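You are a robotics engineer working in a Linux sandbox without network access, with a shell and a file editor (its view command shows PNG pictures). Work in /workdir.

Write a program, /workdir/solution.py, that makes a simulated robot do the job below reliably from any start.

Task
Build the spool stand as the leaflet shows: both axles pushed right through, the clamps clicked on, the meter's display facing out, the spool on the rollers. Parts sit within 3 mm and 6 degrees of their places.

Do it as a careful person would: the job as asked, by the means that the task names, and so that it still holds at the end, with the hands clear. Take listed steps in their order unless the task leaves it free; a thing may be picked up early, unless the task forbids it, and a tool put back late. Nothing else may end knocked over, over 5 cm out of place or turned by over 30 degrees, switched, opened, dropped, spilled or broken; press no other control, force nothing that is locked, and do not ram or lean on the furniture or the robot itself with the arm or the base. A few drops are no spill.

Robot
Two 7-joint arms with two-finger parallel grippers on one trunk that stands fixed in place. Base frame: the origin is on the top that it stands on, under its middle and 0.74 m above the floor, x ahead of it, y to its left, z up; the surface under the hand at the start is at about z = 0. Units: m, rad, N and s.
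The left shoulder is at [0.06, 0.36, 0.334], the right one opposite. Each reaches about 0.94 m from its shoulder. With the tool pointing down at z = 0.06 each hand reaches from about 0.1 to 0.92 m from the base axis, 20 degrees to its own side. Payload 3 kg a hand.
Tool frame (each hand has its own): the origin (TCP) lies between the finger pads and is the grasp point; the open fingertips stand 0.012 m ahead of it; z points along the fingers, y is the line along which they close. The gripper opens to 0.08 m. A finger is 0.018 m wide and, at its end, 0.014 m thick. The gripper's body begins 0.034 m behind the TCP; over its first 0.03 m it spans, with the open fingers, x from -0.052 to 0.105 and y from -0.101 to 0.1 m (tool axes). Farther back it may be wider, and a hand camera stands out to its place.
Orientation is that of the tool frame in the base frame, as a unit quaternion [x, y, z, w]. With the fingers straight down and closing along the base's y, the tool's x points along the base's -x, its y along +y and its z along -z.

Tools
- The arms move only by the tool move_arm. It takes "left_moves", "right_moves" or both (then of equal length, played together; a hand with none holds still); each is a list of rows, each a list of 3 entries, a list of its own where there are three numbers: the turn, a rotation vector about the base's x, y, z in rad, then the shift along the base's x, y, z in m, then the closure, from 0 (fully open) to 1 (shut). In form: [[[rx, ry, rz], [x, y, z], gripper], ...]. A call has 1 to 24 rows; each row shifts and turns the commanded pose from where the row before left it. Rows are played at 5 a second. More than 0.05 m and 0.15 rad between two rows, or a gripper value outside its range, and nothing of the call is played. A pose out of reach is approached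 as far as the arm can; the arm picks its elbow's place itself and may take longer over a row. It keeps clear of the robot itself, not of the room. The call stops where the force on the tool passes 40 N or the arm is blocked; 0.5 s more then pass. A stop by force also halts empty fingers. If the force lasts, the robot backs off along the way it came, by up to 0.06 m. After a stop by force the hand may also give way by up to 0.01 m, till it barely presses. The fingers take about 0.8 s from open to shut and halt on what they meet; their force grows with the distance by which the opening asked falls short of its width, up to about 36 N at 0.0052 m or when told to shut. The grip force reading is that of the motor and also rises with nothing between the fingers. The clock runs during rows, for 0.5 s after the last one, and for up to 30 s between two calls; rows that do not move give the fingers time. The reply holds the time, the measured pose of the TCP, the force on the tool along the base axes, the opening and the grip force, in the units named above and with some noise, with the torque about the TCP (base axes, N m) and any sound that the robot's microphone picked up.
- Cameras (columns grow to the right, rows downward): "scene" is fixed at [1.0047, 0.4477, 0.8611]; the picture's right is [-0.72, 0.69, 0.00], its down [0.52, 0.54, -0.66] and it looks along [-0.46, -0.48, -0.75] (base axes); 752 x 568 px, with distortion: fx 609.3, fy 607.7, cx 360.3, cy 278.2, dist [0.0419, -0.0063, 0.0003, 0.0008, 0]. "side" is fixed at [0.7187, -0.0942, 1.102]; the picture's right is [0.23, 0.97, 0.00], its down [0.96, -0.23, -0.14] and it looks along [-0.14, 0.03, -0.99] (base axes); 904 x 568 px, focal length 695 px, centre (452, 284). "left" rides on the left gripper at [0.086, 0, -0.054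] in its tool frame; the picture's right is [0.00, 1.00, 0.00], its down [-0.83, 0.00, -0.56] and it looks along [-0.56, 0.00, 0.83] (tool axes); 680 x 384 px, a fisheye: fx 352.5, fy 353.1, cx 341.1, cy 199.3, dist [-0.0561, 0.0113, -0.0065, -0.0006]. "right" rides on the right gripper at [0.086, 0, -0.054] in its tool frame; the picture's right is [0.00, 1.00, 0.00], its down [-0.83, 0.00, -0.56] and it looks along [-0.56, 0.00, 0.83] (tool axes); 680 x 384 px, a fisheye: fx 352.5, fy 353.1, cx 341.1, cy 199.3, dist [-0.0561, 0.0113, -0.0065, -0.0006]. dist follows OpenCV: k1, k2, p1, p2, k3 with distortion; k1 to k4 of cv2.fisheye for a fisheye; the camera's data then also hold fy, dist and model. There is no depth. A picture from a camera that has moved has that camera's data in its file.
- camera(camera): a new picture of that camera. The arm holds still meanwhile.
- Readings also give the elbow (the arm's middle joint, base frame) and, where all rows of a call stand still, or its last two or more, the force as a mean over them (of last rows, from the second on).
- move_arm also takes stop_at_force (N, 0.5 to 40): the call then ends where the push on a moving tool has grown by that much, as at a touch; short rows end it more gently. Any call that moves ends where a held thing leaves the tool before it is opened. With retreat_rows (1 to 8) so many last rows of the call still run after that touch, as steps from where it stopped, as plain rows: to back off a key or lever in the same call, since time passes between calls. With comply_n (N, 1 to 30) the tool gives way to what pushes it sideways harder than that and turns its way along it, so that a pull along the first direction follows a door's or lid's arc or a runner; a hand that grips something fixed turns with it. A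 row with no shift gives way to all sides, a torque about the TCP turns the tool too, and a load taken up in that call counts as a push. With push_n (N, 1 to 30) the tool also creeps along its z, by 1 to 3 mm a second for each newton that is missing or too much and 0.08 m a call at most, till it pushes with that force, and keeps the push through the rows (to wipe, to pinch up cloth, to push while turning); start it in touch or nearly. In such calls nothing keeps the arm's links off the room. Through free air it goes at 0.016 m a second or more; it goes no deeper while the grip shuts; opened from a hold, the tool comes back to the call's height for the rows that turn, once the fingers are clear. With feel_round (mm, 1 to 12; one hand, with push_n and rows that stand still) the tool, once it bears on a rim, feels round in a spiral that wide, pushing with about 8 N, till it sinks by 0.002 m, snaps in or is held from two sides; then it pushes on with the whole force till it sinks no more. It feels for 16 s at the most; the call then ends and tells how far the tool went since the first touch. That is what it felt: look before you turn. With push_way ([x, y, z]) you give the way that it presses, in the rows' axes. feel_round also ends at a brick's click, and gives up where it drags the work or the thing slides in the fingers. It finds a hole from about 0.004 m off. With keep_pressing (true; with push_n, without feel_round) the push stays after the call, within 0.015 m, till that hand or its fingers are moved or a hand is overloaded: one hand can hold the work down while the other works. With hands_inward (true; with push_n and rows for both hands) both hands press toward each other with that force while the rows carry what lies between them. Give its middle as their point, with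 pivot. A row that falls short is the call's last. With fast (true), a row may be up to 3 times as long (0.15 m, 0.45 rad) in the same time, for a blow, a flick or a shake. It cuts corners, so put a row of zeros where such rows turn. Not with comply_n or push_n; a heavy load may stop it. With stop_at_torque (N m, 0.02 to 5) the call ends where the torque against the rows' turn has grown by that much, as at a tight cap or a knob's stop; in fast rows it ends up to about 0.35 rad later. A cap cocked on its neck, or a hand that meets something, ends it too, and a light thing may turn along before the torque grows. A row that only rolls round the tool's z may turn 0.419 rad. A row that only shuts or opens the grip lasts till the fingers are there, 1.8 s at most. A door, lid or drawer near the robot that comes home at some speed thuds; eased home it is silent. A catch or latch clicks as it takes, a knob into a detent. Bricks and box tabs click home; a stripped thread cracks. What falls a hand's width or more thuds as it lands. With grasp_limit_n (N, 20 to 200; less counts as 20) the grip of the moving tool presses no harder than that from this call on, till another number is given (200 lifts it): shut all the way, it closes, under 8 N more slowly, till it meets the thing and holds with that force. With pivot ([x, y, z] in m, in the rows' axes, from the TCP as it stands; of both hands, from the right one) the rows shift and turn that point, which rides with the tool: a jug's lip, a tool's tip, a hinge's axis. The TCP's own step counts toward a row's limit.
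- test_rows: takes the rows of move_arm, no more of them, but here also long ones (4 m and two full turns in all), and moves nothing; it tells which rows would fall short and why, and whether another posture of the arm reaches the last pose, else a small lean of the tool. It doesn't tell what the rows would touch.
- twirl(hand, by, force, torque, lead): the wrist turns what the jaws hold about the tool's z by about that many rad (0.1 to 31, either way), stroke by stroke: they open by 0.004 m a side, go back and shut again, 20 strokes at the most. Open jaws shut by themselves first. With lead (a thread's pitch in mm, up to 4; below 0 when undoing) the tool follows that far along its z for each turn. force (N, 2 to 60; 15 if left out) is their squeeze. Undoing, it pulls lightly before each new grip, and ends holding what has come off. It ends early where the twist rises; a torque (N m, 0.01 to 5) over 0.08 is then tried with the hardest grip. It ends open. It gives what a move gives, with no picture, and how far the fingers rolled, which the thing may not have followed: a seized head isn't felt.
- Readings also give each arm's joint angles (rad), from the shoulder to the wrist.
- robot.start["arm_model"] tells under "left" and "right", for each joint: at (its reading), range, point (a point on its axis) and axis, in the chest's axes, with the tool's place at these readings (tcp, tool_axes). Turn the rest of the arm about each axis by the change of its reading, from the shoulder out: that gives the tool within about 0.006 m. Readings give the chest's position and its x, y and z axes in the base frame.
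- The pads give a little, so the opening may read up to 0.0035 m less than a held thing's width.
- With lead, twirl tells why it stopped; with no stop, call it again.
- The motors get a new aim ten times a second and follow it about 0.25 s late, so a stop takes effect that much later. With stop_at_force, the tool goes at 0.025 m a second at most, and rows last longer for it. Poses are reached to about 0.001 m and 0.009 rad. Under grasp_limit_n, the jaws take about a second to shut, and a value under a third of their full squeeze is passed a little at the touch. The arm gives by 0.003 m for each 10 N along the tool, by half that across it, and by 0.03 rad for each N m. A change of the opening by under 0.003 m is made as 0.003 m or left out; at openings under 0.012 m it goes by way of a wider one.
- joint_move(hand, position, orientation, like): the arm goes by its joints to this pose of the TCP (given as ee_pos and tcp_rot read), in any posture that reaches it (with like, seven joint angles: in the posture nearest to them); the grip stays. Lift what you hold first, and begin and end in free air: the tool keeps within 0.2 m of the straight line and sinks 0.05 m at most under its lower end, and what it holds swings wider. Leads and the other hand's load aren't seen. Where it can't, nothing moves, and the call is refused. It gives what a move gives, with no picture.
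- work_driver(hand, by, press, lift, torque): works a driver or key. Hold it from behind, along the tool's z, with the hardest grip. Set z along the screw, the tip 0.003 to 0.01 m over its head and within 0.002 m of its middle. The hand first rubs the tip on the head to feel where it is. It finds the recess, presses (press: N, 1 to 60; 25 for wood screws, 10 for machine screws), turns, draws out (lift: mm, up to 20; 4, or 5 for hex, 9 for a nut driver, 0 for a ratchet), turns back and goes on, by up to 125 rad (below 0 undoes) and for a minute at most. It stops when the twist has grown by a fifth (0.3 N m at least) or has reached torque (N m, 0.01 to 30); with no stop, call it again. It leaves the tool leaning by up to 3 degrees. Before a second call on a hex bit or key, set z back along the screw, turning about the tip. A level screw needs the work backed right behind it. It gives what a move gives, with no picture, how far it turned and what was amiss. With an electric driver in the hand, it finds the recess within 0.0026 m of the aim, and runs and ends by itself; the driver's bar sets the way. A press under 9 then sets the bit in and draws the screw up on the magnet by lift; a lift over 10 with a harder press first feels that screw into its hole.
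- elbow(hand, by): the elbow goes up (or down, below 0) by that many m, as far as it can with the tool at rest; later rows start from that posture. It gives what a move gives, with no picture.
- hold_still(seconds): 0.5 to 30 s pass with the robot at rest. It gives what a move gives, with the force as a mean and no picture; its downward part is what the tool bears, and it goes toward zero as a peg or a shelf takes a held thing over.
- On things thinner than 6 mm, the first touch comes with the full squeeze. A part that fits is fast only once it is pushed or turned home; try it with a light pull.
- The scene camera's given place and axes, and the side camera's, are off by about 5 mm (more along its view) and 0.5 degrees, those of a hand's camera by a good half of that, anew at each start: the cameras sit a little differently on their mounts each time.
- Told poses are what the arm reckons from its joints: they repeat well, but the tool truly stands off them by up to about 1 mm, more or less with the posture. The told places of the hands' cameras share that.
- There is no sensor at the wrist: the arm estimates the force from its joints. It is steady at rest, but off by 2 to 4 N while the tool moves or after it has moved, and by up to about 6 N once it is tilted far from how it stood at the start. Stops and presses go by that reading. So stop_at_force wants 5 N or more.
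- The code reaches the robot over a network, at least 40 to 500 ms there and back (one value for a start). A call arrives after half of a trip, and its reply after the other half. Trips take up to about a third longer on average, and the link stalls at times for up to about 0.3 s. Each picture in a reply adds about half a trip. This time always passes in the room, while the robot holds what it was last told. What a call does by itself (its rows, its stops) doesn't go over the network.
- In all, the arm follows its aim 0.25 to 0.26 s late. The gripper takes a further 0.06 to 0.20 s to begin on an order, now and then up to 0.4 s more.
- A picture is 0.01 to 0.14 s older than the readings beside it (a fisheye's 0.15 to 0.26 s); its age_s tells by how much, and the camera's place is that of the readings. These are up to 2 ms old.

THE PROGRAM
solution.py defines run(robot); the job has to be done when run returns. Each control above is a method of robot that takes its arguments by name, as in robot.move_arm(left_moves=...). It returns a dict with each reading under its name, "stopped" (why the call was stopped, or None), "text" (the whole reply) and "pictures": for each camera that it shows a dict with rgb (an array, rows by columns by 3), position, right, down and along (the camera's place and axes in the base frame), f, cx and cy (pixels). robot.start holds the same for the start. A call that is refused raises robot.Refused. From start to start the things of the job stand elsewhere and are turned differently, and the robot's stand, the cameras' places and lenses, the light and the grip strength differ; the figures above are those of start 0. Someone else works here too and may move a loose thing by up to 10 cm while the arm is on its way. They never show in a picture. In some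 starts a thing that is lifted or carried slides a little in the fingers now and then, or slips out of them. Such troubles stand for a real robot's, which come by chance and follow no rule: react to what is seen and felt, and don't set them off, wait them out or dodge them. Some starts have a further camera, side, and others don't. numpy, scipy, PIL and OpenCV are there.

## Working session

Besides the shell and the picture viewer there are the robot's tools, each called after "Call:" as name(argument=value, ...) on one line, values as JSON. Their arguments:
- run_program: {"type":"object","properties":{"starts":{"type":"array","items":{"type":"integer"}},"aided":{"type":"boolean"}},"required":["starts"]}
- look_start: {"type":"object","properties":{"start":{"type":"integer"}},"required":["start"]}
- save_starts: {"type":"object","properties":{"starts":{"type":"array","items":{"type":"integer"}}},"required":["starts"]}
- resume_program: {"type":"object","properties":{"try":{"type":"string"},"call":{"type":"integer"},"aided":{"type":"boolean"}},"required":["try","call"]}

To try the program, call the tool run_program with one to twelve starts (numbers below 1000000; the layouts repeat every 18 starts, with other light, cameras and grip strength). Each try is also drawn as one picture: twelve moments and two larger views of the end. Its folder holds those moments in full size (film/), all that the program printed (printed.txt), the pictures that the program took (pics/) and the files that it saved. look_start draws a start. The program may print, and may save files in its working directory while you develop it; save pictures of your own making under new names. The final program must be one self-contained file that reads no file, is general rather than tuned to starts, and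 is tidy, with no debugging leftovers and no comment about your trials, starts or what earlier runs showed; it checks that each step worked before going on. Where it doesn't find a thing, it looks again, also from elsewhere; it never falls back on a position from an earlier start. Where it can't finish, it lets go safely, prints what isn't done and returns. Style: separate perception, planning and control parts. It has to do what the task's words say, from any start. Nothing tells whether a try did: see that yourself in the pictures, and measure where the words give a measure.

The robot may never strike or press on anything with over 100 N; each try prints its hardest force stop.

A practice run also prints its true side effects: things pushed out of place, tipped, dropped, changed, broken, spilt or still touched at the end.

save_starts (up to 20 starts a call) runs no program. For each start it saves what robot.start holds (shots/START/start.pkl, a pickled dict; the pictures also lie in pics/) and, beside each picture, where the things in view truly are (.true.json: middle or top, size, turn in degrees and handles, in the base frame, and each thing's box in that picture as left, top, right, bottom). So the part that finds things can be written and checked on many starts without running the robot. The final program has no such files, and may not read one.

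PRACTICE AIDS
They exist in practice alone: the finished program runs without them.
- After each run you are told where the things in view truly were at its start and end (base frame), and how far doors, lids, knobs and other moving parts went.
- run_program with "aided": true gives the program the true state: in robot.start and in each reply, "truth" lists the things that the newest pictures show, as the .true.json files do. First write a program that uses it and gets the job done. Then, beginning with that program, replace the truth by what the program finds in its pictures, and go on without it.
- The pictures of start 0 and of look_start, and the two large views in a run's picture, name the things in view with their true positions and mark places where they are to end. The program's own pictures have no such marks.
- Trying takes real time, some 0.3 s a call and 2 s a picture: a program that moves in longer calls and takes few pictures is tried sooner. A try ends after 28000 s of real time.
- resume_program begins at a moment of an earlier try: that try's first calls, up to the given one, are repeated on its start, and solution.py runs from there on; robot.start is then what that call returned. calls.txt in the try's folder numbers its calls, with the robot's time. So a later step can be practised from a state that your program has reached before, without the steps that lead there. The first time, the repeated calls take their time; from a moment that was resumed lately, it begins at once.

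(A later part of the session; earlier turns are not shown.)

```bash
cd /workdir && cat src/70_planning* 
```

```text
# ---------------------------------------------------------------------------------------------
# Planning: routes, viewpoints and grasps
# ---------------------------------------------------------------------------------------------

def tilt(pose):
    """The angle between the fingers and straight down."""
    return float(np.arccos(np.clip(-pose[2, 2], -1, 1)))


def backed(pose, by):
    """The tool's pose drawn back along its fingers."""
    return moved(pose, -by * pose[:3, 2])


def clearance(bodies, obstacles, limit):
    """How far some bodies keep from the bench's top and from the obstacles, up to a limit."""
    for body in bodies:
        limit = body.gap(obstacles, min(limit, body.corners[:, 2].min()))
    return limit


def plan_route(arm, goal, posture, obstacles, floor):
    """Poses that take the tool to a goal on a straight line seen from above, as low over a floor as is safe."""
    count = 2 + int(max(distance(arm.aim, goal) / 0.025, np.abs(posture - arm.joints).max() / 0.12))
    shares = np.linspace(0, 1, count)[:, None]
    poses = arm.chain.forward(arm.joints + shares * (posture - arm.joints))[2]
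    poses[:, :3, 3] = arm.aim[:3, 3] + shares * (goal - arm.aim)[:3, 3]
    poses[0], poses[-1] = arm.aim, goal
    rises = np.zeros(count)
    for k, pose in enumerate(poses):
        while True:
            bodies = arm.bodies(moved(pose, rises[k] * Z))
            if min(body.corners[:, 2].min() for body in bodies) > floor and clearance(bodies, obstacles, 0.02) > 0.011:
                break
            rises[k] += 0.008
            if pose[2, 3] + rises[k] > 0.5:
                raise Trouble("there is no free way for the hand")
    heights = poses[:, 2, 3] + rises
    heights = np.max([np.r_[heights[0], heights[:-1]], heights, np.r_[heights[1:], heights[-1]]], axis=0)
    if rises.any():
        poses[:, 2, 3] = np.minimum(np.maximum.accumulate(heights), np.maximum.accumulate(heights[::-1])[::-1])
    return [*poses, goal]


def view_pose(target, far, rotation):
    """The tool's pose with which its camera looks at a point from so far away."""
    return make_pose(target - rotation @ (CAMERA + far * SIGHT), rotation)


def plan_view(arms, target, far, obstacles, unlike=(), sides=(), lowest=0.0):
    """An arm and a pose to look at a point, if possible from one of some sides and unlike some earlier pictures."""
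    rotations = [yaw @ turn(lean * DEG * Y) @ DOWN for yaw in turns(Z, 12) for lean in (-15, 5, 25, 45)]
    poses = np.array([view_pose(target, far, rotation) for rotation in rotations])
    sights = poses[:, :3, :3] @ SIGHT
    costs = sum((8 * np.maximum(sights @ unit(target - picture.eye) - 0.7, 0) for picture in unlike), 3 * (1 + sights[:, 2]))
    costs = costs + 6 * np.min([1 + sights @ side for side in (sides if len(sides) else [0 * Z])], axis=0)
    options = []
    for arm in arms:
        postures, strains = arm.chain.postures(poses, obstacles)
        efforts = costs + strains + 0.15 * np.abs(postures - arm.joints).sum(1) + 0.1 * (1 + poses[:, 0, 0])
        options += [(effort, arm, pose) for effort, pose in zip(efforts, poses) if np.isfinite(effort) and pose[2, 3] > lowest]
    screens = [body for body in obstacles if body.gap_to_points(target[None], MM) > 0]
    for _, arm, pose in sorted(options, key=lambda option: option[0]):
        eye = carry(pose, CAMERA)
        hidden = any(body.hides(eye, (target + 0.03 * unit(eye - target))[None]) for body in screens)
        if not hidden and clearance(arm.bodies(pose), obstacles, 0.03) > 0.02:
            return arm, pose
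    raise Trouble("there is no place to look from")


@dataclass(eq=False)
class Grasp:
    """The tool's pose in a part's frame, with its grip and with how little it is liked."""
    pose: np.ndarray
    grip: Grip
    cost: float = 0.0

    def as_measured(self, part, tool):
        """The grasp that a tool really has on a part, which the pads keep centred and square."""
        change = invert(part.pose @ self.pose) @ tool
        rotation = turn(turn_between(np.eye(4), change) * Y)
        return Grasp(self.pose @ make_pose(change[:3, 3] * (1, 0, 1), rotation), self.grip)


@lru_cache(maxsize=None)
def grasps_of(kind):
    """All grasps on a kind of part; those that hold its bulk out of the camera's sight cost more."""
    grasps = []
    for grip in kind.grips:
        for sign, spin, back in itertools.product(SIGNS, turns(Y, 24), grip.backs):
            pose = make_pose(np.array(grip.spot) * MM, turn(swing(Y, sign * grip.axis)) @ spin)
            unseen = max(0.0, -carry(invert(pose), kind.shape.middle)[0] - 15 * MM)
            grasps.append(Grasp(backed(pose, back * MM), grip, grip.cost + 0.3 * grip.backs.index(back) + 100 * unseen))
    return grasps


class Site:
    """A part's pose among obstacles, and the shifts by which it is brought there or taken away."""

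    def __init__(self, body, alike, shifts, obstacles):
        self.body, self.alike, self.shifts, self.obstacles = body, alike, shifts, obstacles
        self.rooms = {}

    def room(self, tool, grip):
        """The room (mm) that open jaws can leave on each side of the part, and a cost for how tight it all is."""
        key = (tool.round(4) + 0.0).tobytes(), grip.width
        if key not in self.rooms:
            self.rooms[key] = self._room(tool, grip)
        return self.rooms[key]

    def _room(self, tool, grip):
        def keep(hands, obstacles, margin):
            return all(clearance([hand], obstacles, margin * MM) >= margin * MM for hand in hands)

        closed = [Body(hand_shape(int(grip.width)), moved(tool, shift)) for shift in self.shifts]
        if keep(closed, self.obstacles, -1):
            for room, margin, cost in ((grip.room, 2.5, 0), (5, 1.5, 0.3), (3, 0.2, 1.5), (3, -1, 5)):
                opened = (Body(hand_shape(opening_for(grip, room)), backed(tool, by)) for by in (0, 0.015, 0.04))
                if keep(opened, [self.body, *self.obstacles], margin):
                    return room, cost + sum(1.5 * (not keep(closed, self.obstacles, gap)) for gap in (0.5, 2))
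        return 0, np.inf

    def reaches(self, arms, grasps):
        """The ways in which the arms can reach grasps on the part, as upright as its like poses allow."""
        poses = np.array([self.body.pose @ make_pose(rotation=alike) for alike in self.alike])
        tools = poses @ np.array([grasp.pose for grasp in grasps])[:, None]
        downs = -tools[..., 2, 2]
        which, like = np.nonzero((downs > np.cos(64 * DEG)) & (downs > downs.max(1, keepdims=True) - 0.04))
        tools, reaches = tools[which, like], []
        _, first, same = np.unique(tools.round(4).reshape(-1, 16) + 0.0, True, True, axis=0)
        for arm in arms if len(tools) else ():
            postures, strains = arm.chain.postures(tools[first], self.obstacles)
            costs = (strains + 0.05 * np.abs(postures - arm.joints).sum(1))[same.ravel()]
            reaches += [Reach(arm, grasps[k], tool, cost + 3 * tilt(tool) ** 2, self)
                        for k, tool, cost in zip(which, tools, costs) if np.isfinite(cost)]
        return reaches


def opening_for(grip, room):
    return int(min(grip.width + 2 * room, WIDEST))


@dataclass(eq=False)
class Reach:
    """An arm's tool at a grasp on a part."""
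    arm: "Arm"
    grasp: Grasp
    tool: np.ndarray
    cost: float
    site: Site

    @property
    def opening(self):
        return opening_for(self.grasp.grip, self.site.room(self.tool, self.grasp.grip)[0])

    @property
    def tightness(self):
        return self.site.room(self.tool, self.grasp.grip)[1] if self.site else 0.0


def pick_reaches(arms, part, scene):
    """The ways to pick a part up; those like one that has missed it cost more."""
    reaches = Site(part, [np.eye(3)], [scene.way_out(part)], scene.obstacles(part)).reaches(arms, grasps_of(part.kind))
    for reach, missed in itertools.product(reaches, part.missed):
        reach.cost += 2 * np.exp(-distance(reach.tool, missed) / 0.012 - angle(reach.tool, missed) / 3)
    return reaches


def seat_site(part, step, scene):
    seat = scene.seat(step)
    out = -seat[:3, :3] @ step.way * MM
    return Site(Body(part.shape, moved(seat, out * step.drop)), part.kind.alike,
                [out * step.depth / 2, out * step.depth, step.rise * Z], scene.obstacles(part))


def cheapest(options, extra, most=3000):
    """Of (cost, option) pairs, the option that costs least with its extra cost, which is slow to find."""
    best, least = None, np.inf
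    for cost, option in sorted(options, key=lambda pair: pair[0])[:most]:
        if cost < least and cost + (more := extra(option)) < least:
            best, least = option, cost + more
    return best


def easiest(reaches):
    """The reach that costs least among those that have room, or None."""
    return cheapest([(reach.grasp.cost + reach.cost, reach) for reach in reaches], lambda reach: reach.tightness)


def plan_direct(picks, seats):
    """A reach to pick a part up with, with which the same hand can also seat it."""
    seats_by_grasp = {}
    for seat in seats:
        seats_by_grasp.setdefault((seat.arm, seat.grasp), []).append(seat)
    options = [(pick.grasp.cost + pick.cost + seat.cost, (pick, seat))
               for pick in picks for seat in seats_by_grasp.get((pick.arm, pick.grasp), ())]
    pair = cheapest(options, lambda pair: np.inf if np.isinf(pair[0].tightness) else sum(r.tightness for r in pair))
    return pair and pair[0]


def plan_seat(arm, step, scene):
    """The reach with which a hand can seat the part that it holds."""
    return easiest(seat_site(arm.load, step, scene).reaches([arm], [arm.grasp]))


def plan_rest(arm, ups, scene):
    """The reach with which a hand can put its load down on a free piece of the board, with one of some sides up."""
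    part, obstacles = arm.load, scene.obstacles()
    spots = carry(scene.board, flat_grid(np.linspace(-0.08, 0.08, 5), np.linspace(-0.36, 0.36, 37), 0.015).reshape(-1, 3))
    free = np.min([body.shape.distance(carry(invert(body.pose), spots)) for body in scene.bodies(part)], axis=0)
    merits = np.minimum(free, part.shape.radius + 0.03) - 0.03 * np.linalg.norm(spots - part.middle, axis=1)
    reaches = []
    for k, fall in itertools.product(np.argsort(-merits)[:9:3], (1, 5, 15)):
        for pose in resting_poses(part.kind, spots[k], BOARD_TOP + fall * MM, ups):
            site = Site(Body(part.shape, pose), part.kind.alike, [0.02 * Z], obstacles)
            if site.body.gap(scene.bodies(part), 8 * MM) >= 8 * MM:
                reaches += [(reach.cost + fall - 40 * merits[k], reach) for reach in site.reaches([arm], [arm.grasp])]
    return cheapest(reaches, lambda reach: reach.tightness)


def hands_fit(giving, taking):
    """Whether a second hand can take a part from the first; the fingers may come close, the rest may not."""
    for by, margin in ((0.0, 1.5 * MM), (0.012, 1.5 * MM), (0.04, 8 * MM)):
        for still, moving in ((giving, taking), (taking, giving)):
            holding = Body(hand_shape(int(still.grip.width)), still.pose)
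            coming = Body(hand_shape(opening_for(moving.grip, 6)), backed(moving.pose, by))
            if holding.gap([coming], margin) < margin:
                return False
    return Body(HAND_BODY, giving.pose).gap([Body(HAND_BODY, taking.pose)], 10 * MM) >= 10 * MM


def plan_meeting(giver, giving, taker, taking, shape, scene):
    """The pose, low over a free piece of the board, in which a part can be handed over; None if there is none."""
    left, right = (grasp.pose[:3, 2] for grasp in (giving, taking)[::1 if giver.side == "left" else -1])
    upright = turn(swing(unit(right - left), Y))
    obstacles = scene.obstacles()
    spots = carry(scene.board, [(0.02, y, z) for y in (-0.22, -0.14, 0, 0.14, 0.22) for z in (0.12, 0.16, 0.21)])
    risks = [15 * spot[2] + sum(3 if part is scene.base else 0.4 for part in scene.parts if not part.held
                                and part.gap_to_points(spot[None] * (1, 1, 0), 1) < 0.05) for spot in spots]
    rotations = [turn(yaw * DEG * Z) @ roll @ upright for yaw in (-30, 0, 30) for roll in turns(Y, 12)]
    poses = np.array([make_pose(spot - r @ shape.middle, r) for spot in spots for r in rotations])
    costs = np.repeat(risks, len(rotations))
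    hands = [(giver, giving, giving.pose), (taker, taking, taking.pose), (taker, taking, backed(taking.pose, 0.12))]
    for arm, _, tool in hands:
        tools = poses @ tool
        worth = np.isfinite(costs) & (tools[:, 2, 2] < 0.15)
        costs[~worth] = np.inf
        if worth.any():
            costs[worth] += arm.chain.postures(tools[worth], obstacles)[1]

    def blocked(pose):
        bodies = [Body(hand_shape(WIDEST), pose @ tool) for _, _, tool in hands]
        return np.inf if clearance([Body(shape, pose), *bodies], obstacles, 0.02) < 0.02 else 0

    return cheapest([pair for pair in zip(costs, poses) if np.isfinite(pair[0])], blocked, 150)


def plan_handover(picks, seats, shape, scene):
    """A reach to pick a part up with, one of the other arm to seat it with, and the pose in which it is passed."""
    def fitting(reaches, most):
        best = {}
        for reach in sorted(reaches, key=lambda reach: reach.grasp.cost + reach.cost):
            if len(best) < most and (reach.arm, reach.grasp) not in best and np.isfinite(reach.tightness):
                best[reach.arm, reach.grasp] = reach
        return [(reach.grasp.cost + reach.cost + reach.tightness, reach) for reach in best.values()]

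    options = []
    for (first, pick), (second, seat) in itertools.product(fitting(picks, 60), fitting(seats, 120)):
        giving, taking = pick.grasp.pose, seat.grasp.pose
        facing = giving[:3, 2] @ taking[:3, 2]
        if pick.arm is not seat.arm and facing < 0.3:
            options.append((first + second + abs(facing + 0.5) - 20 * distance(giving, taking), pick, seat))
    fits = (pair for _, *pair in sorted(options, key=lambda option: option[0])[:600]
            if hands_fit(pair[0].grasp, pair[1].grasp))
    for pick, seat in itertools.islice(fits, 12):
        meeting = plan_meeting(pick.arm, pick.grasp, seat.arm, seat.grasp, shape, scene)
        if meeting is not None:
            return pick, seat, meeting
    raise NoPlan("there is no way to pass it to the other hand")
```

```bash
cd /workdir && cat src/50_scene* src/80_control*
```

```text
# ---------------------------------------------------------------------------------------------
# Perception: what is where
# ---------------------------------------------------------------------------------------------

# How far a held part may have slid (mm) and swung (degrees), and how much better it must then fit the picture.
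SLIDES = [(1, 0.3, 0.0), (1.5, 1.5, 0.04), (6, 0.5, 0.08), (4, 4, 0.11), (9, 18, 0.2)]


DBG = 0
NOTE = lambda *a: None
def find_mount(shots):
    """How a hand's camera sits off its told place, from pictures of its open jaws and the tool's poses."""
    pictures = [Picture(data) for data, _ in shots]
    for picture, (_, tool) in zip(pictures, shots):
        picture.pose = invert(tool) @ picture.pose
    pads, _ = fit_edges(Body(PADS, np.eye(4)), pictures, [Body(BETWEEN_PADS, np.eye(4))], (2.5, 2.5, 2.5, .1, .1, .1))
    return invert(pictures[0].pose) @ invert(pads) @ pictures[0].pose


@dataclass(eq=False)
class Part(Body):
    kind: Kind
    step: Step = None
    held: bool = False
    display_seen: bool = False
    missed: tuple = ()


def levelled(kind, pose, within, rests=None):
    """The pose set level if it is close to a way of lying on level ground, else None."""
    ups = [pose[:3, :3] @ alike @ unit(rest) for alike in kind.alike for rest in rests or kind.rests]
    tilt = swing(highest((up[2], up) for up in ups), Z)
    return moved(pose, rotation=tilt, about=carry(pose, kind.shape.middle)) if np.linalg.norm(tilt) < within else None


def nearest_alike(kind, pose, wanted):
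    """Of the poses in which a part looks and fits as in a given one, the one turned least from `wanted`."""
    return highest((np.trace(wanted[:3, :3].T @ pose[:3, :3] @ alike), pose @ make_pose(rotation=alike))
                   for alike in kind.alike)


def askew(kind, pose, wanted):
    """The rotation vector by which a part is turned from a pose; a round part's turn about its axis doesn't count."""
    pose = nearest_alike(kind, pose, wanted)
    return swing(wanted[:3, 1], pose[:3, 1]) if len(kind.alike) > 2 else turn_between(wanted, pose)


def display_contrast(pose, picture, others):
    """How much brighter a picture shows the meter's display than the strip under it; 0 if it shows neither."""
    patches = [carry(pose, np.roll(flat_grid(np.linspace(-17, 17, 12), np.linspace(*span, 4), 7.5), 1, -1).reshape(-1, 3) * MM)
               for span in ((16, 28), (3, 9))]
    patches = [patch[picture.shows(patch, others)] for patch in patches]
    if pose[:3, 0] @ unit(picture.eye - pose[:3, 3]) < 0.3 or min(map(len, patches)) < 16:
        return 0.0
    display, strip = (np.percentile(sample(picture.rgb, picture.project(patch[None]))[..., 1], 60) for patch in patches)
    return float(np.log((display + 5) / (strip + 5)))


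def orient_meter(meter, picture, others):
    """Turns the meter's pose the way round in which a picture shows its display, if it does."""
    middle = METER.shape.middle * (0, 1, 1)
    poses = [meter.pose @ make_pose(middle - flip @ middle, flip) for flip in both_ends(turns(X, 2))]
    contrasts = [display_contrast(pose, picture, others) for pose in poses]
    NOTE("display", meter, meter.pose, max(contrasts), contrasts)
    if max(contrasts) > 0.3:
        meter.pose, meter.display_seen = poses[np.argmax(contrasts)], True
    elif meter.pose[2, 0] > 0.8:
        meter.pose = poses[1]


class Scene:
    """The bench and the parts on it, as the pictures have shown them."""

    def __init__(self, pictures):
        self.board = find_board(pictures)
        self.leaflet = []
        self.parts = []
        self.lost = []

    @property
    def cradles(self):
        return [Body(shape, self.board @ make_pose(place[:3, 3] * (1, 1, 0))) for _, shape, place in CRADLES]

    @property
    def base(self):
        return next((part for part in self.parts if part.kind is BASE), None)

    @property
    def seated(self):
        return [part for part in self.parts if part.step]

    def loose(self, kind):
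        return [part for part in self.parts if part.kind is kind and not part.step]

    def missing(self, kind):
        """How many parts of a kind have not been found."""
        return (kind is BASE) + sum(step.kind is kind for step in STEPS) - sum(part.kind is kind for part in self.parts)

    def bodies(self, *without):
        fixtures = [Body(LABEL, self.board), Body(WALL, self.board), Body(TRUNK, np.eye(4)), *self.cradles]
        return [body for body in (*fixtures, *self.leaflet, *self.parts) if body not in without]

    def obstacles(self, *without):
        """What a hand has to keep clear of."""
        held = [part for part in self.parts if part.held]
        return [Body(BOARD, self.board), *self.bodies(*without, *held)]

    def ground(self, point):
        return BOARD_TOP * covers(BOARD, self.board, point)

    def views(self, pictures, part=None):
        """The pictures' evidence about a known part, or about things that are not known yet."""
        for picture in pictures:
            if picture.classes is None:
                picture.classes = classify(picture, self.board)
        return [Evidence(picture, self.bodies(part), part is None) for picture in pictures]

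    def quality(self, body, found, views):
        """How sure it is that a body is there, from its colours and the share of its edges found; sure over 0."""
        middle = body.middle
        in_reach = covers(BENCH, self.board, middle) and TRUNK.distance(middle[None])[0] > 0.04 and middle[0] > 0.05
        colours = standing_out(body, views) if in_reach else -1
        return min(colours - 0.15, found - 0.4) + (colours + found - 1) / 4

    def candidates(self, kind, pictures, count):
        """Up to `count` poses at which the pictures show things of a kind that are not known yet."""
        views, scored, chosen = self.views(pictures), [], {}
        for place in likely_places(kind, views, self.board, 2 * count + 4):
            sure = [body for body, quality in chosen.items() if quality > 0.35]
            near = [view for view in views if view.picture.shows(place[None], view.known)[0]]
            near = sorted(near, key=lambda view: np.linalg.norm(view.picture.eye - place))[:3]
            if len(sure) >= count or not near or any(body.gap_to_points(place[None], 1) < 8 * MM for body in sure):
                continue
            for pose in match_at(kind, place, self.ground(place), near):
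                if standing_out(Body(kind.shape, pose), near) > -0.1:
                    pose, found = self.fit(kind, pose, [view.picture for view in near], self.bodies(), (3, 3, 3, 4, 4, 4))
                    scored.append((self.quality(Body(kind.shape, pose), found, near), Body(kind.shape, pose)))
                    DBG and print(kind.name, place, six(pose), "found %.2f col %.2f q %.2f" % (found, standing_out(scored[-1][1], near), scored[-1][0]))
            chosen = {}
            for quality, body in sorted(scored, key=lambda pair: -pair[0]):
                if quality > 0 and len(chosen) < count and not any(body.overlaps(other) for other in chosen):
                    chosen[body] = quality
        DBG is None and print(kind.name[:3], np.array(list(chosen.values())), end=" ")
        return [body.pose for body in chosen]

    @staticmethod
    def fit(kind, pose, pictures, others, spread):
        pose, found = fit_edges(Body(kind.shape, pose), pictures, others, spread)
        level = levelled(kind, pose, 6 * DEG)
        if level is not None:
            level, found_level = fit_edges(Body(kind.shape, level), pictures, others, (1, 1, 1, 0.1, 0.1, 1))
            if found_level > found - 0.08:
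                return level, found_level
        return pose, found

    def search(self, kind, pictures):
        """Adds the parts of a kind that are still missing, as far as the pictures show them."""
        poses = self.candidates(kind, pictures, self.missing(kind)) if self.missing(kind) else []
        self.parts += [Part(kind.shape, pose, kind) for pose in poses]
        return bool(poses)

    def search_stand(self, pictures):
        """Looks for the base, with all that sits in it, anywhere in the pictures."""
        stand, solids = [self.base, *self.seated], {}
        for part in stand:
            shift = np.array(part.step.place if part.step else 0) * MM
            for colour, group in part.shape.by_colour.items():
                solids.setdefault(colour, []).extend((axis, centre + shift, half) for axis, centre, half in group)
        self.parts = [part for part in self.parts if part not in stand]
        poses = self.candidates(Kind("stand", Shape(3.0, **solids), [Z], [np.eye(3)]), pictures, 1)
        self.parts += stand
        for pose in poses:
            self.move_stand(pose)
        return bool(poses)

    def search_leaflet(self, pictures):
        self.leaflet = []
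        for pose in self.candidates(FIGURE, pictures, 1):
            frame = make_pose(carry(pose, FIGURE.shape.middle))
            pose, _ = fit_edges(Body(SHEET, pose), pictures, self.bodies(), (4, 4, 1, 0.3, 0.3, 4), frame)
            self.leaflet = [Body(LEAFLET, pose)]

    def search_all(self, pictures):
        """Looks for everything that is missing, the most telling things first."""
        self.board, _ = fit_edges(Body(BOARD, self.board), pictures, self.parts, (5, 5, 0.1, 0.01, 0.01, 0.6))
        if not self.leaflet:
            self.search_leaflet(pictures)
        for kind in KINDS:
            self.search(kind, pictures)

    def forget(self, part):
        self.parts.remove(part)
        self.lost.append(part)

    def cradle_place(self, kind, pose, within):
        """The place in a cradle that a part is within so many mm and twice as many degrees of, or None."""
        for place in (self.board @ place for held, _, place in CRADLES if held is kind):
            if distance(place, pose) < within * MM and np.linalg.norm(askew(kind, pose, place)) < 2 * within * DEG:
                return place
        return None

    def bedded(self, kind, pose, eye):
        """The pose set exactly into a cradle or on the ground, as seen from an eye, if it is close to that."""
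        place = self.cradle_place(kind, pose, 9)
        if place is not None:
            poses = [(moved(pose, rotation=-askew(kind, pose, place)), (place - pose)[2, 3])]
        else:
            poses = [(level, max(self.ground(corner) - corner[2] for corner in Body(kind.shape, level).corners))
                     for rest in kind.rests if (level := levelled(kind, pose, 7 * DEG, [rest])) is not None]
        ray = carry(pose, kind.shape.middle) - eye
        poses = [(-rise, moved(level, rise * ray / ray[2])) for level, rise in poses if -9 * MM < rise < 12 * MM]
        return highest(poses) if poses else None

    def confirm(self, part, pictures, spread):
        """Fits a loose part anew, from the last picture if it lies level; if it doesn't show there, it is forgotten."""
        others = self.bodies(part)
        pose, found = fit_edges(part, pictures, others, (spread,) * 6)
        sunk = min(corner[2] - self.ground(corner) for corner in Body(part.shape, pose).corners) < -3 * MM
        fits = [(found - 0.15 - 0.15 * sunk, (pose, found))]
        for start, share in ((pose, 0.5), (part.pose, 1)):
            if (start := self.bedded(part.kind, start, pictures[-1].eye)) is not None:
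                freedom = np.array([1, 1, 0, 0, 0, 1]) * spread * share + (0, 0, 0.2, 0.05, 0.05, 0)
                fit = fit_edges(Body(part.shape, start), pictures[-1:], others, freedom)
                fits.append((fit[1], fit))
        pose, found = highest(fits)
        colours = agreement(Body(part.shape, pose), self.views(pictures[-1:], part))
        NOTE("confirm", part, pose, found, (colours, pose is not fits[0][1][0]))
        if found < 0.45 or colours < 0.15:
            self.forget(part)
            raise Trouble(f"the {part.kind.name} is not where it was")
        part.pose, place = pose, self.cradle_place(part.kind, pose, 4)
        if place is not None:
            self.board = moved(self.board, (pose - place)[:3, 3] * (1, 1, 0))

    def seat(self, step):
        """The pose in which a step's part is to end."""
        place = np.array(step.place) * MM
        seat = self.base.pose @ make_pose(place)
        cheeks = [nearest_alike(CHEEK, part.pose, seat) @ make_pose(place - np.array(part.step.place) * MM)
                  for part in self.seated if part.kind is CHEEK and part.step.place[1] * place[1] >= 0]
        if cheeks and any(step.follows):
            shift = np.mean([carry(invert(seat), cheek[:3, 3]) for cheek in cheeks], axis=0) * step.follows
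            seat = moved(seat @ make_pose(shift), rotation=turn_between(seat, cheeks[0]) * Z * (len(cheeks) == 1))
        return seat

    def misfit(self, part, step):
        """How far a part is from its seat: in mm along the way that it goes in and across that, and in degrees."""
        seat = self.base.pose @ make_pose(np.array(step.place) * MM)
        offset = carry(invert(seat), part.pose[:3, 3]) / MM
        turned = np.linalg.norm(askew(part.kind, part.pose, seat)) / DEG
        return -offset @ step.way, np.linalg.norm(np.cross(offset, step.way)), turned

    def way_out(self, part):
        """The shift that frees a loose part: upward, but an axle whose tip is in the stand is drawn out."""
        for seat in (self.seat(step) for step in STEPS if step.kind is part.kind is AXLE):
            x, y, z = carry(invert(seat) @ part.pose, AXLE.shape.low * Y) / MM
            if np.hypot(x, z) < 7 and -60 < y < 44:
                return seat[:3, 1] * (50 - y) * MM
        return 0.02 * Z

    def move_stand(self, pose):
        before, self.base.pose = self.base.pose, levelled(BASE, pose, np.pi)
        for part in self.seated:
            part.pose = self.base.pose @ invert(before) @ part.pose

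    def follow_stand(self, pictures):
        """Fits the base anew, and the cheeks within their play; tells whether the pictures show it there."""
        base = self.base
        pose, found = fit_edges(base, pictures, self.bodies(base), (3, 3, 1.5, 0.2, 0.2, 2))
        NOTE("stand", base, pose, found, 0)
        if found < 0.5:
            return False
        self.move_stand(pose)
        for cheek in (part for part in self.seated if part.kind is CHEEK):
            seat = self.seat(cheek.step)
            pose, found = fit_edges(Body(cheek.shape, seat), pictures, self.bodies(cheek), (.7, .7, .1, .1, .1, .5))
            NOTE("cheek", cheek, pose, found, invert(seat) @ pose)
            cheek.pose = pose if found > 0.4 else cheek.pose
        return True

    def put(self, part, step):
        part.step, part.pose = step, nearest_alike(part.kind, self.seat(step), part.pose)

    def in_place(self, part, step, leeway=0.0):
        """Whether a part is in a step's place, give or take so many mm more than a picture can tell."""
        along, across, turned = self.misfit(part, step)
        NOTE("misfit", part, part.pose, 0, (along, across, turned))
        return abs(along) < 2.8 + leeway + step.beyond * (along < 0) and across < 2.8 + leeway / 2 and turned < 5

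    def fit_load(self, part, picture, tool):
        """Fits a held part anew; that it has slid or swung between the pads is believed only on clear evidence."""
        views = self.views([picture], part)
        for _ in range(2):
            fits, before = [], part.corners
            for slide, swung, doubt in SLIDES:
                pose, found = fit_edges(part, [picture], self.bodies(part), (slide, 0.4, slide, 0.3, swung, 0.5), tool)
                colours = agreement(Body(part.shape, pose), views)
                NOTE("load", part, pose, found, colours)
                fits.append((found + colours / 2 - doubt, pose))
            NOTE("held", part, highest(fits), int(np.argmax([f[0] for f in fits])), part.pose)
            part.pose = highest(fits)
            if np.linalg.norm(part.corners - before, axis=1).max() < 4 * MM:
                break

    def fit_seated(self, part, step, picture):
        """Whether a picture shows a part in its place."""
        part.pose = nearest_alike(part.kind, self.seat(step), part.pose)
        part.pose, found = fit_edges(part, [picture], self.bodies(part), (1.5, 1.5, 2, 1.5, 1.5, 1.5))
        colours = agreement(part, self.views([picture], part))
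        NOTE("seated", part, part.pose, found, colours)
        return found > 0.35 and colours > 0 and self.in_place(part, step)


# ---------------------------------------------------------------------------------------------
# Control
# ---------------------------------------------------------------------------------------------

def tool_at_start(robot, side):
    return make_pose(robot.start[f"{side}_ee_pos"], Rotation.from_quat(robot.start[f"{side}_tcp_rot"]).as_matrix())


class Slip(Trouble):
    """A part has left the hand."""

    def __init__(self, part):
        super().__init__(f"the {part.kind.name} slipped out of the hand")
        self.part = part


class Arm:
    """One arm with its gripper and camera, and the part that it holds."""

    def __init__(self, robot, side):
        start = robot.start
        self.robot, self.side, self.reply = robot, side, start
        chest = make_pose(start["chest position"], Rotation.from_matrix(start["chest axes"]).as_matrix().T)
        self.chain = Chain(start["arm_model"][side], chest)
        self.aim, self.opening, self.mount = self.pose, WIDEST, np.eye(4)
        self.load, self.grasp, self.misses, self.clicked = None, None, 0, False

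    def read(self, name):
        return np.array(self.reply[f"{self.side}_{name}"])

    @property
    def pose(self):
        return make_pose(self.read("ee_pos"), Rotation.from_quat(self.read("tcp_rot")).as_matrix())

    @property
    def joints(self):
        return self.read("joint angles")

    @property
    def width(self):
        return float(self.read("grip_width")) / MM

    @property
    def holds(self):
        """Whether the jaws stand as far apart as the grasp is wide."""
        return 0.6 * self.grasp.grip.width < self.width < self.grasp.grip.width + 3

    def bodies(self, pose):
        """The hand and its load with the tool at a pose."""
        hand = Body(hand_shape(round(max(self.width, self.opening))), pose)
        return [hand, Body(self.load.shape, pose @ invert(self.grasp.pose))] if self.load else [hand]

    def command(self, name, **arguments):
        try:
            self.reply = getattr(self.robot, name)(**arguments)
        except self.robot.Refused as refusal:
            raise Trouble(f"the robot refused: {refusal}") from refusal
        self.clicked |= "snap" in self.reply["text"]

    def raise_elbow(self):
        self.command("elbow", hand=self.side, by=0.3)

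    def photograph(self):
        return self.robot.camera(camera=self.side)["pictures"][self.side]

    def look(self):
        return Picture(self.photograph(), self.mount, [Body(fingers_shape(round(self.width)), self.pose)])

    def play(self, poses, step=0.045, wait=0, touch=None):
        """Moves the tool through poses. With `touch` (N) it stops at a touch, and tells whether it got through."""
        rows, closure = [], 1 - self.opening / WIDEST
        for start, end in zip([self.aim, *poses], poses):
            rotation, shift = turn_between(start, end), (end - start)[:3, 3]
            count = int(np.ceil(max(np.linalg.norm(shift) / step, np.linalg.norm(rotation) / 0.14) - 1e-6))
            rows += [[(rotation / count).tolist(), (shift / count).tolist(), closure] for _ in range(count)]
        rows += [[[0, 0, 0], [0, 0, 0], closure]] * wait
        stopped, options = None, {"stop_at_force": touch} if touch else {}
        while rows and not stopped:
            self.command("move_arm", **{f"{self.side}_moves": rows[:24]}, **options)
            rows, stopped = rows[24:], self.reply["stopped"]
        self.aim = poses[-1] if len(poses) else self.aim
        fell_short = distance(self.aim, self.pose) > 0.02
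        if stopped or fell_short:
            self.aim = self.pose
        if self.load:
            self.load.pose = self.pose @ invert(self.grasp.pose)
            if not self.holds or "left the tool" in (stopped or ""):
                part, self.load = self.load, None
                raise Slip(part)
        if stopped and not (touch and "as much as was asked" in stopped):
            raise Trouble(f"the {self.side} arm was stopped: {stopped}")
        if fell_short and not stopped:
            raise Trouble(f"the {self.side} arm fell short")
        return not stopped

    def shift(self, vector, **options):
        return self.play([moved(self.aim, vector)], **options)

    def settle(self, goal, way, within):
        """Corrects the aim until the tool and its load read as being in line with a pose."""
        marks = carry(invert(self.pose), self.load.corners) if self.load else np.zeros((1, 3))
        for _ in range(5):
            shift, rotation = (goal - self.pose)[:3, 3], turn_between(self.pose, goal)
            if np.linalg.norm(np.cross(carry(goal, marks) - carry(self.pose, marks), way), axis=1).max() < within:
                return
            rotation *= np.abs(rotation) > 0.35 * DEG
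            self.play([moved(self.aim, 0.8 * (shift - way * (shift @ way)), 0.6 * rotation)], wait=1)

    def set_jaws(self, opening):
        self.opening = opening
        self.play([], wait=2)

    def take(self, part, grasp):
        """Closes in on a part from a little way back, and grips it."""
        goal, opening = part.pose @ grasp.pose, self.opening
        self.play([backed(goal, 0.03)], step=0.01, wait=1)
        self.settle(goal, goal[:3, 2], 0.7 * MM)
        self.shift(goal[:3, 2] * (goal[:3, 2] @ (goal - self.pose)[:3, 3]), step=0.004, wait=1, touch=8)
        self.grasp = grasp.as_measured(part, self.pose)
        if distance(self.pose, goal) < 3.5 * MM:
            self.set_jaws(0)
            if self.holds:
                self.load, self.misses, self.clicked = part, 0, False
                part.held, part.missed = True, ()
                return
        part.missed += (goal,)
        self.let_go(opening)
        raise Trouble(f"the {self.side} hand missed the {part.kind.name}")

    def let_go(self, opening):
        """Opens the jaws and draws back along the fingers."""
        if self.load:
            self.load.held, self.load = False, None
        self.set_jaws(opening)
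        self.shift(-0.045 * self.aim[:3, 2], step=0.012, wait=2)
```

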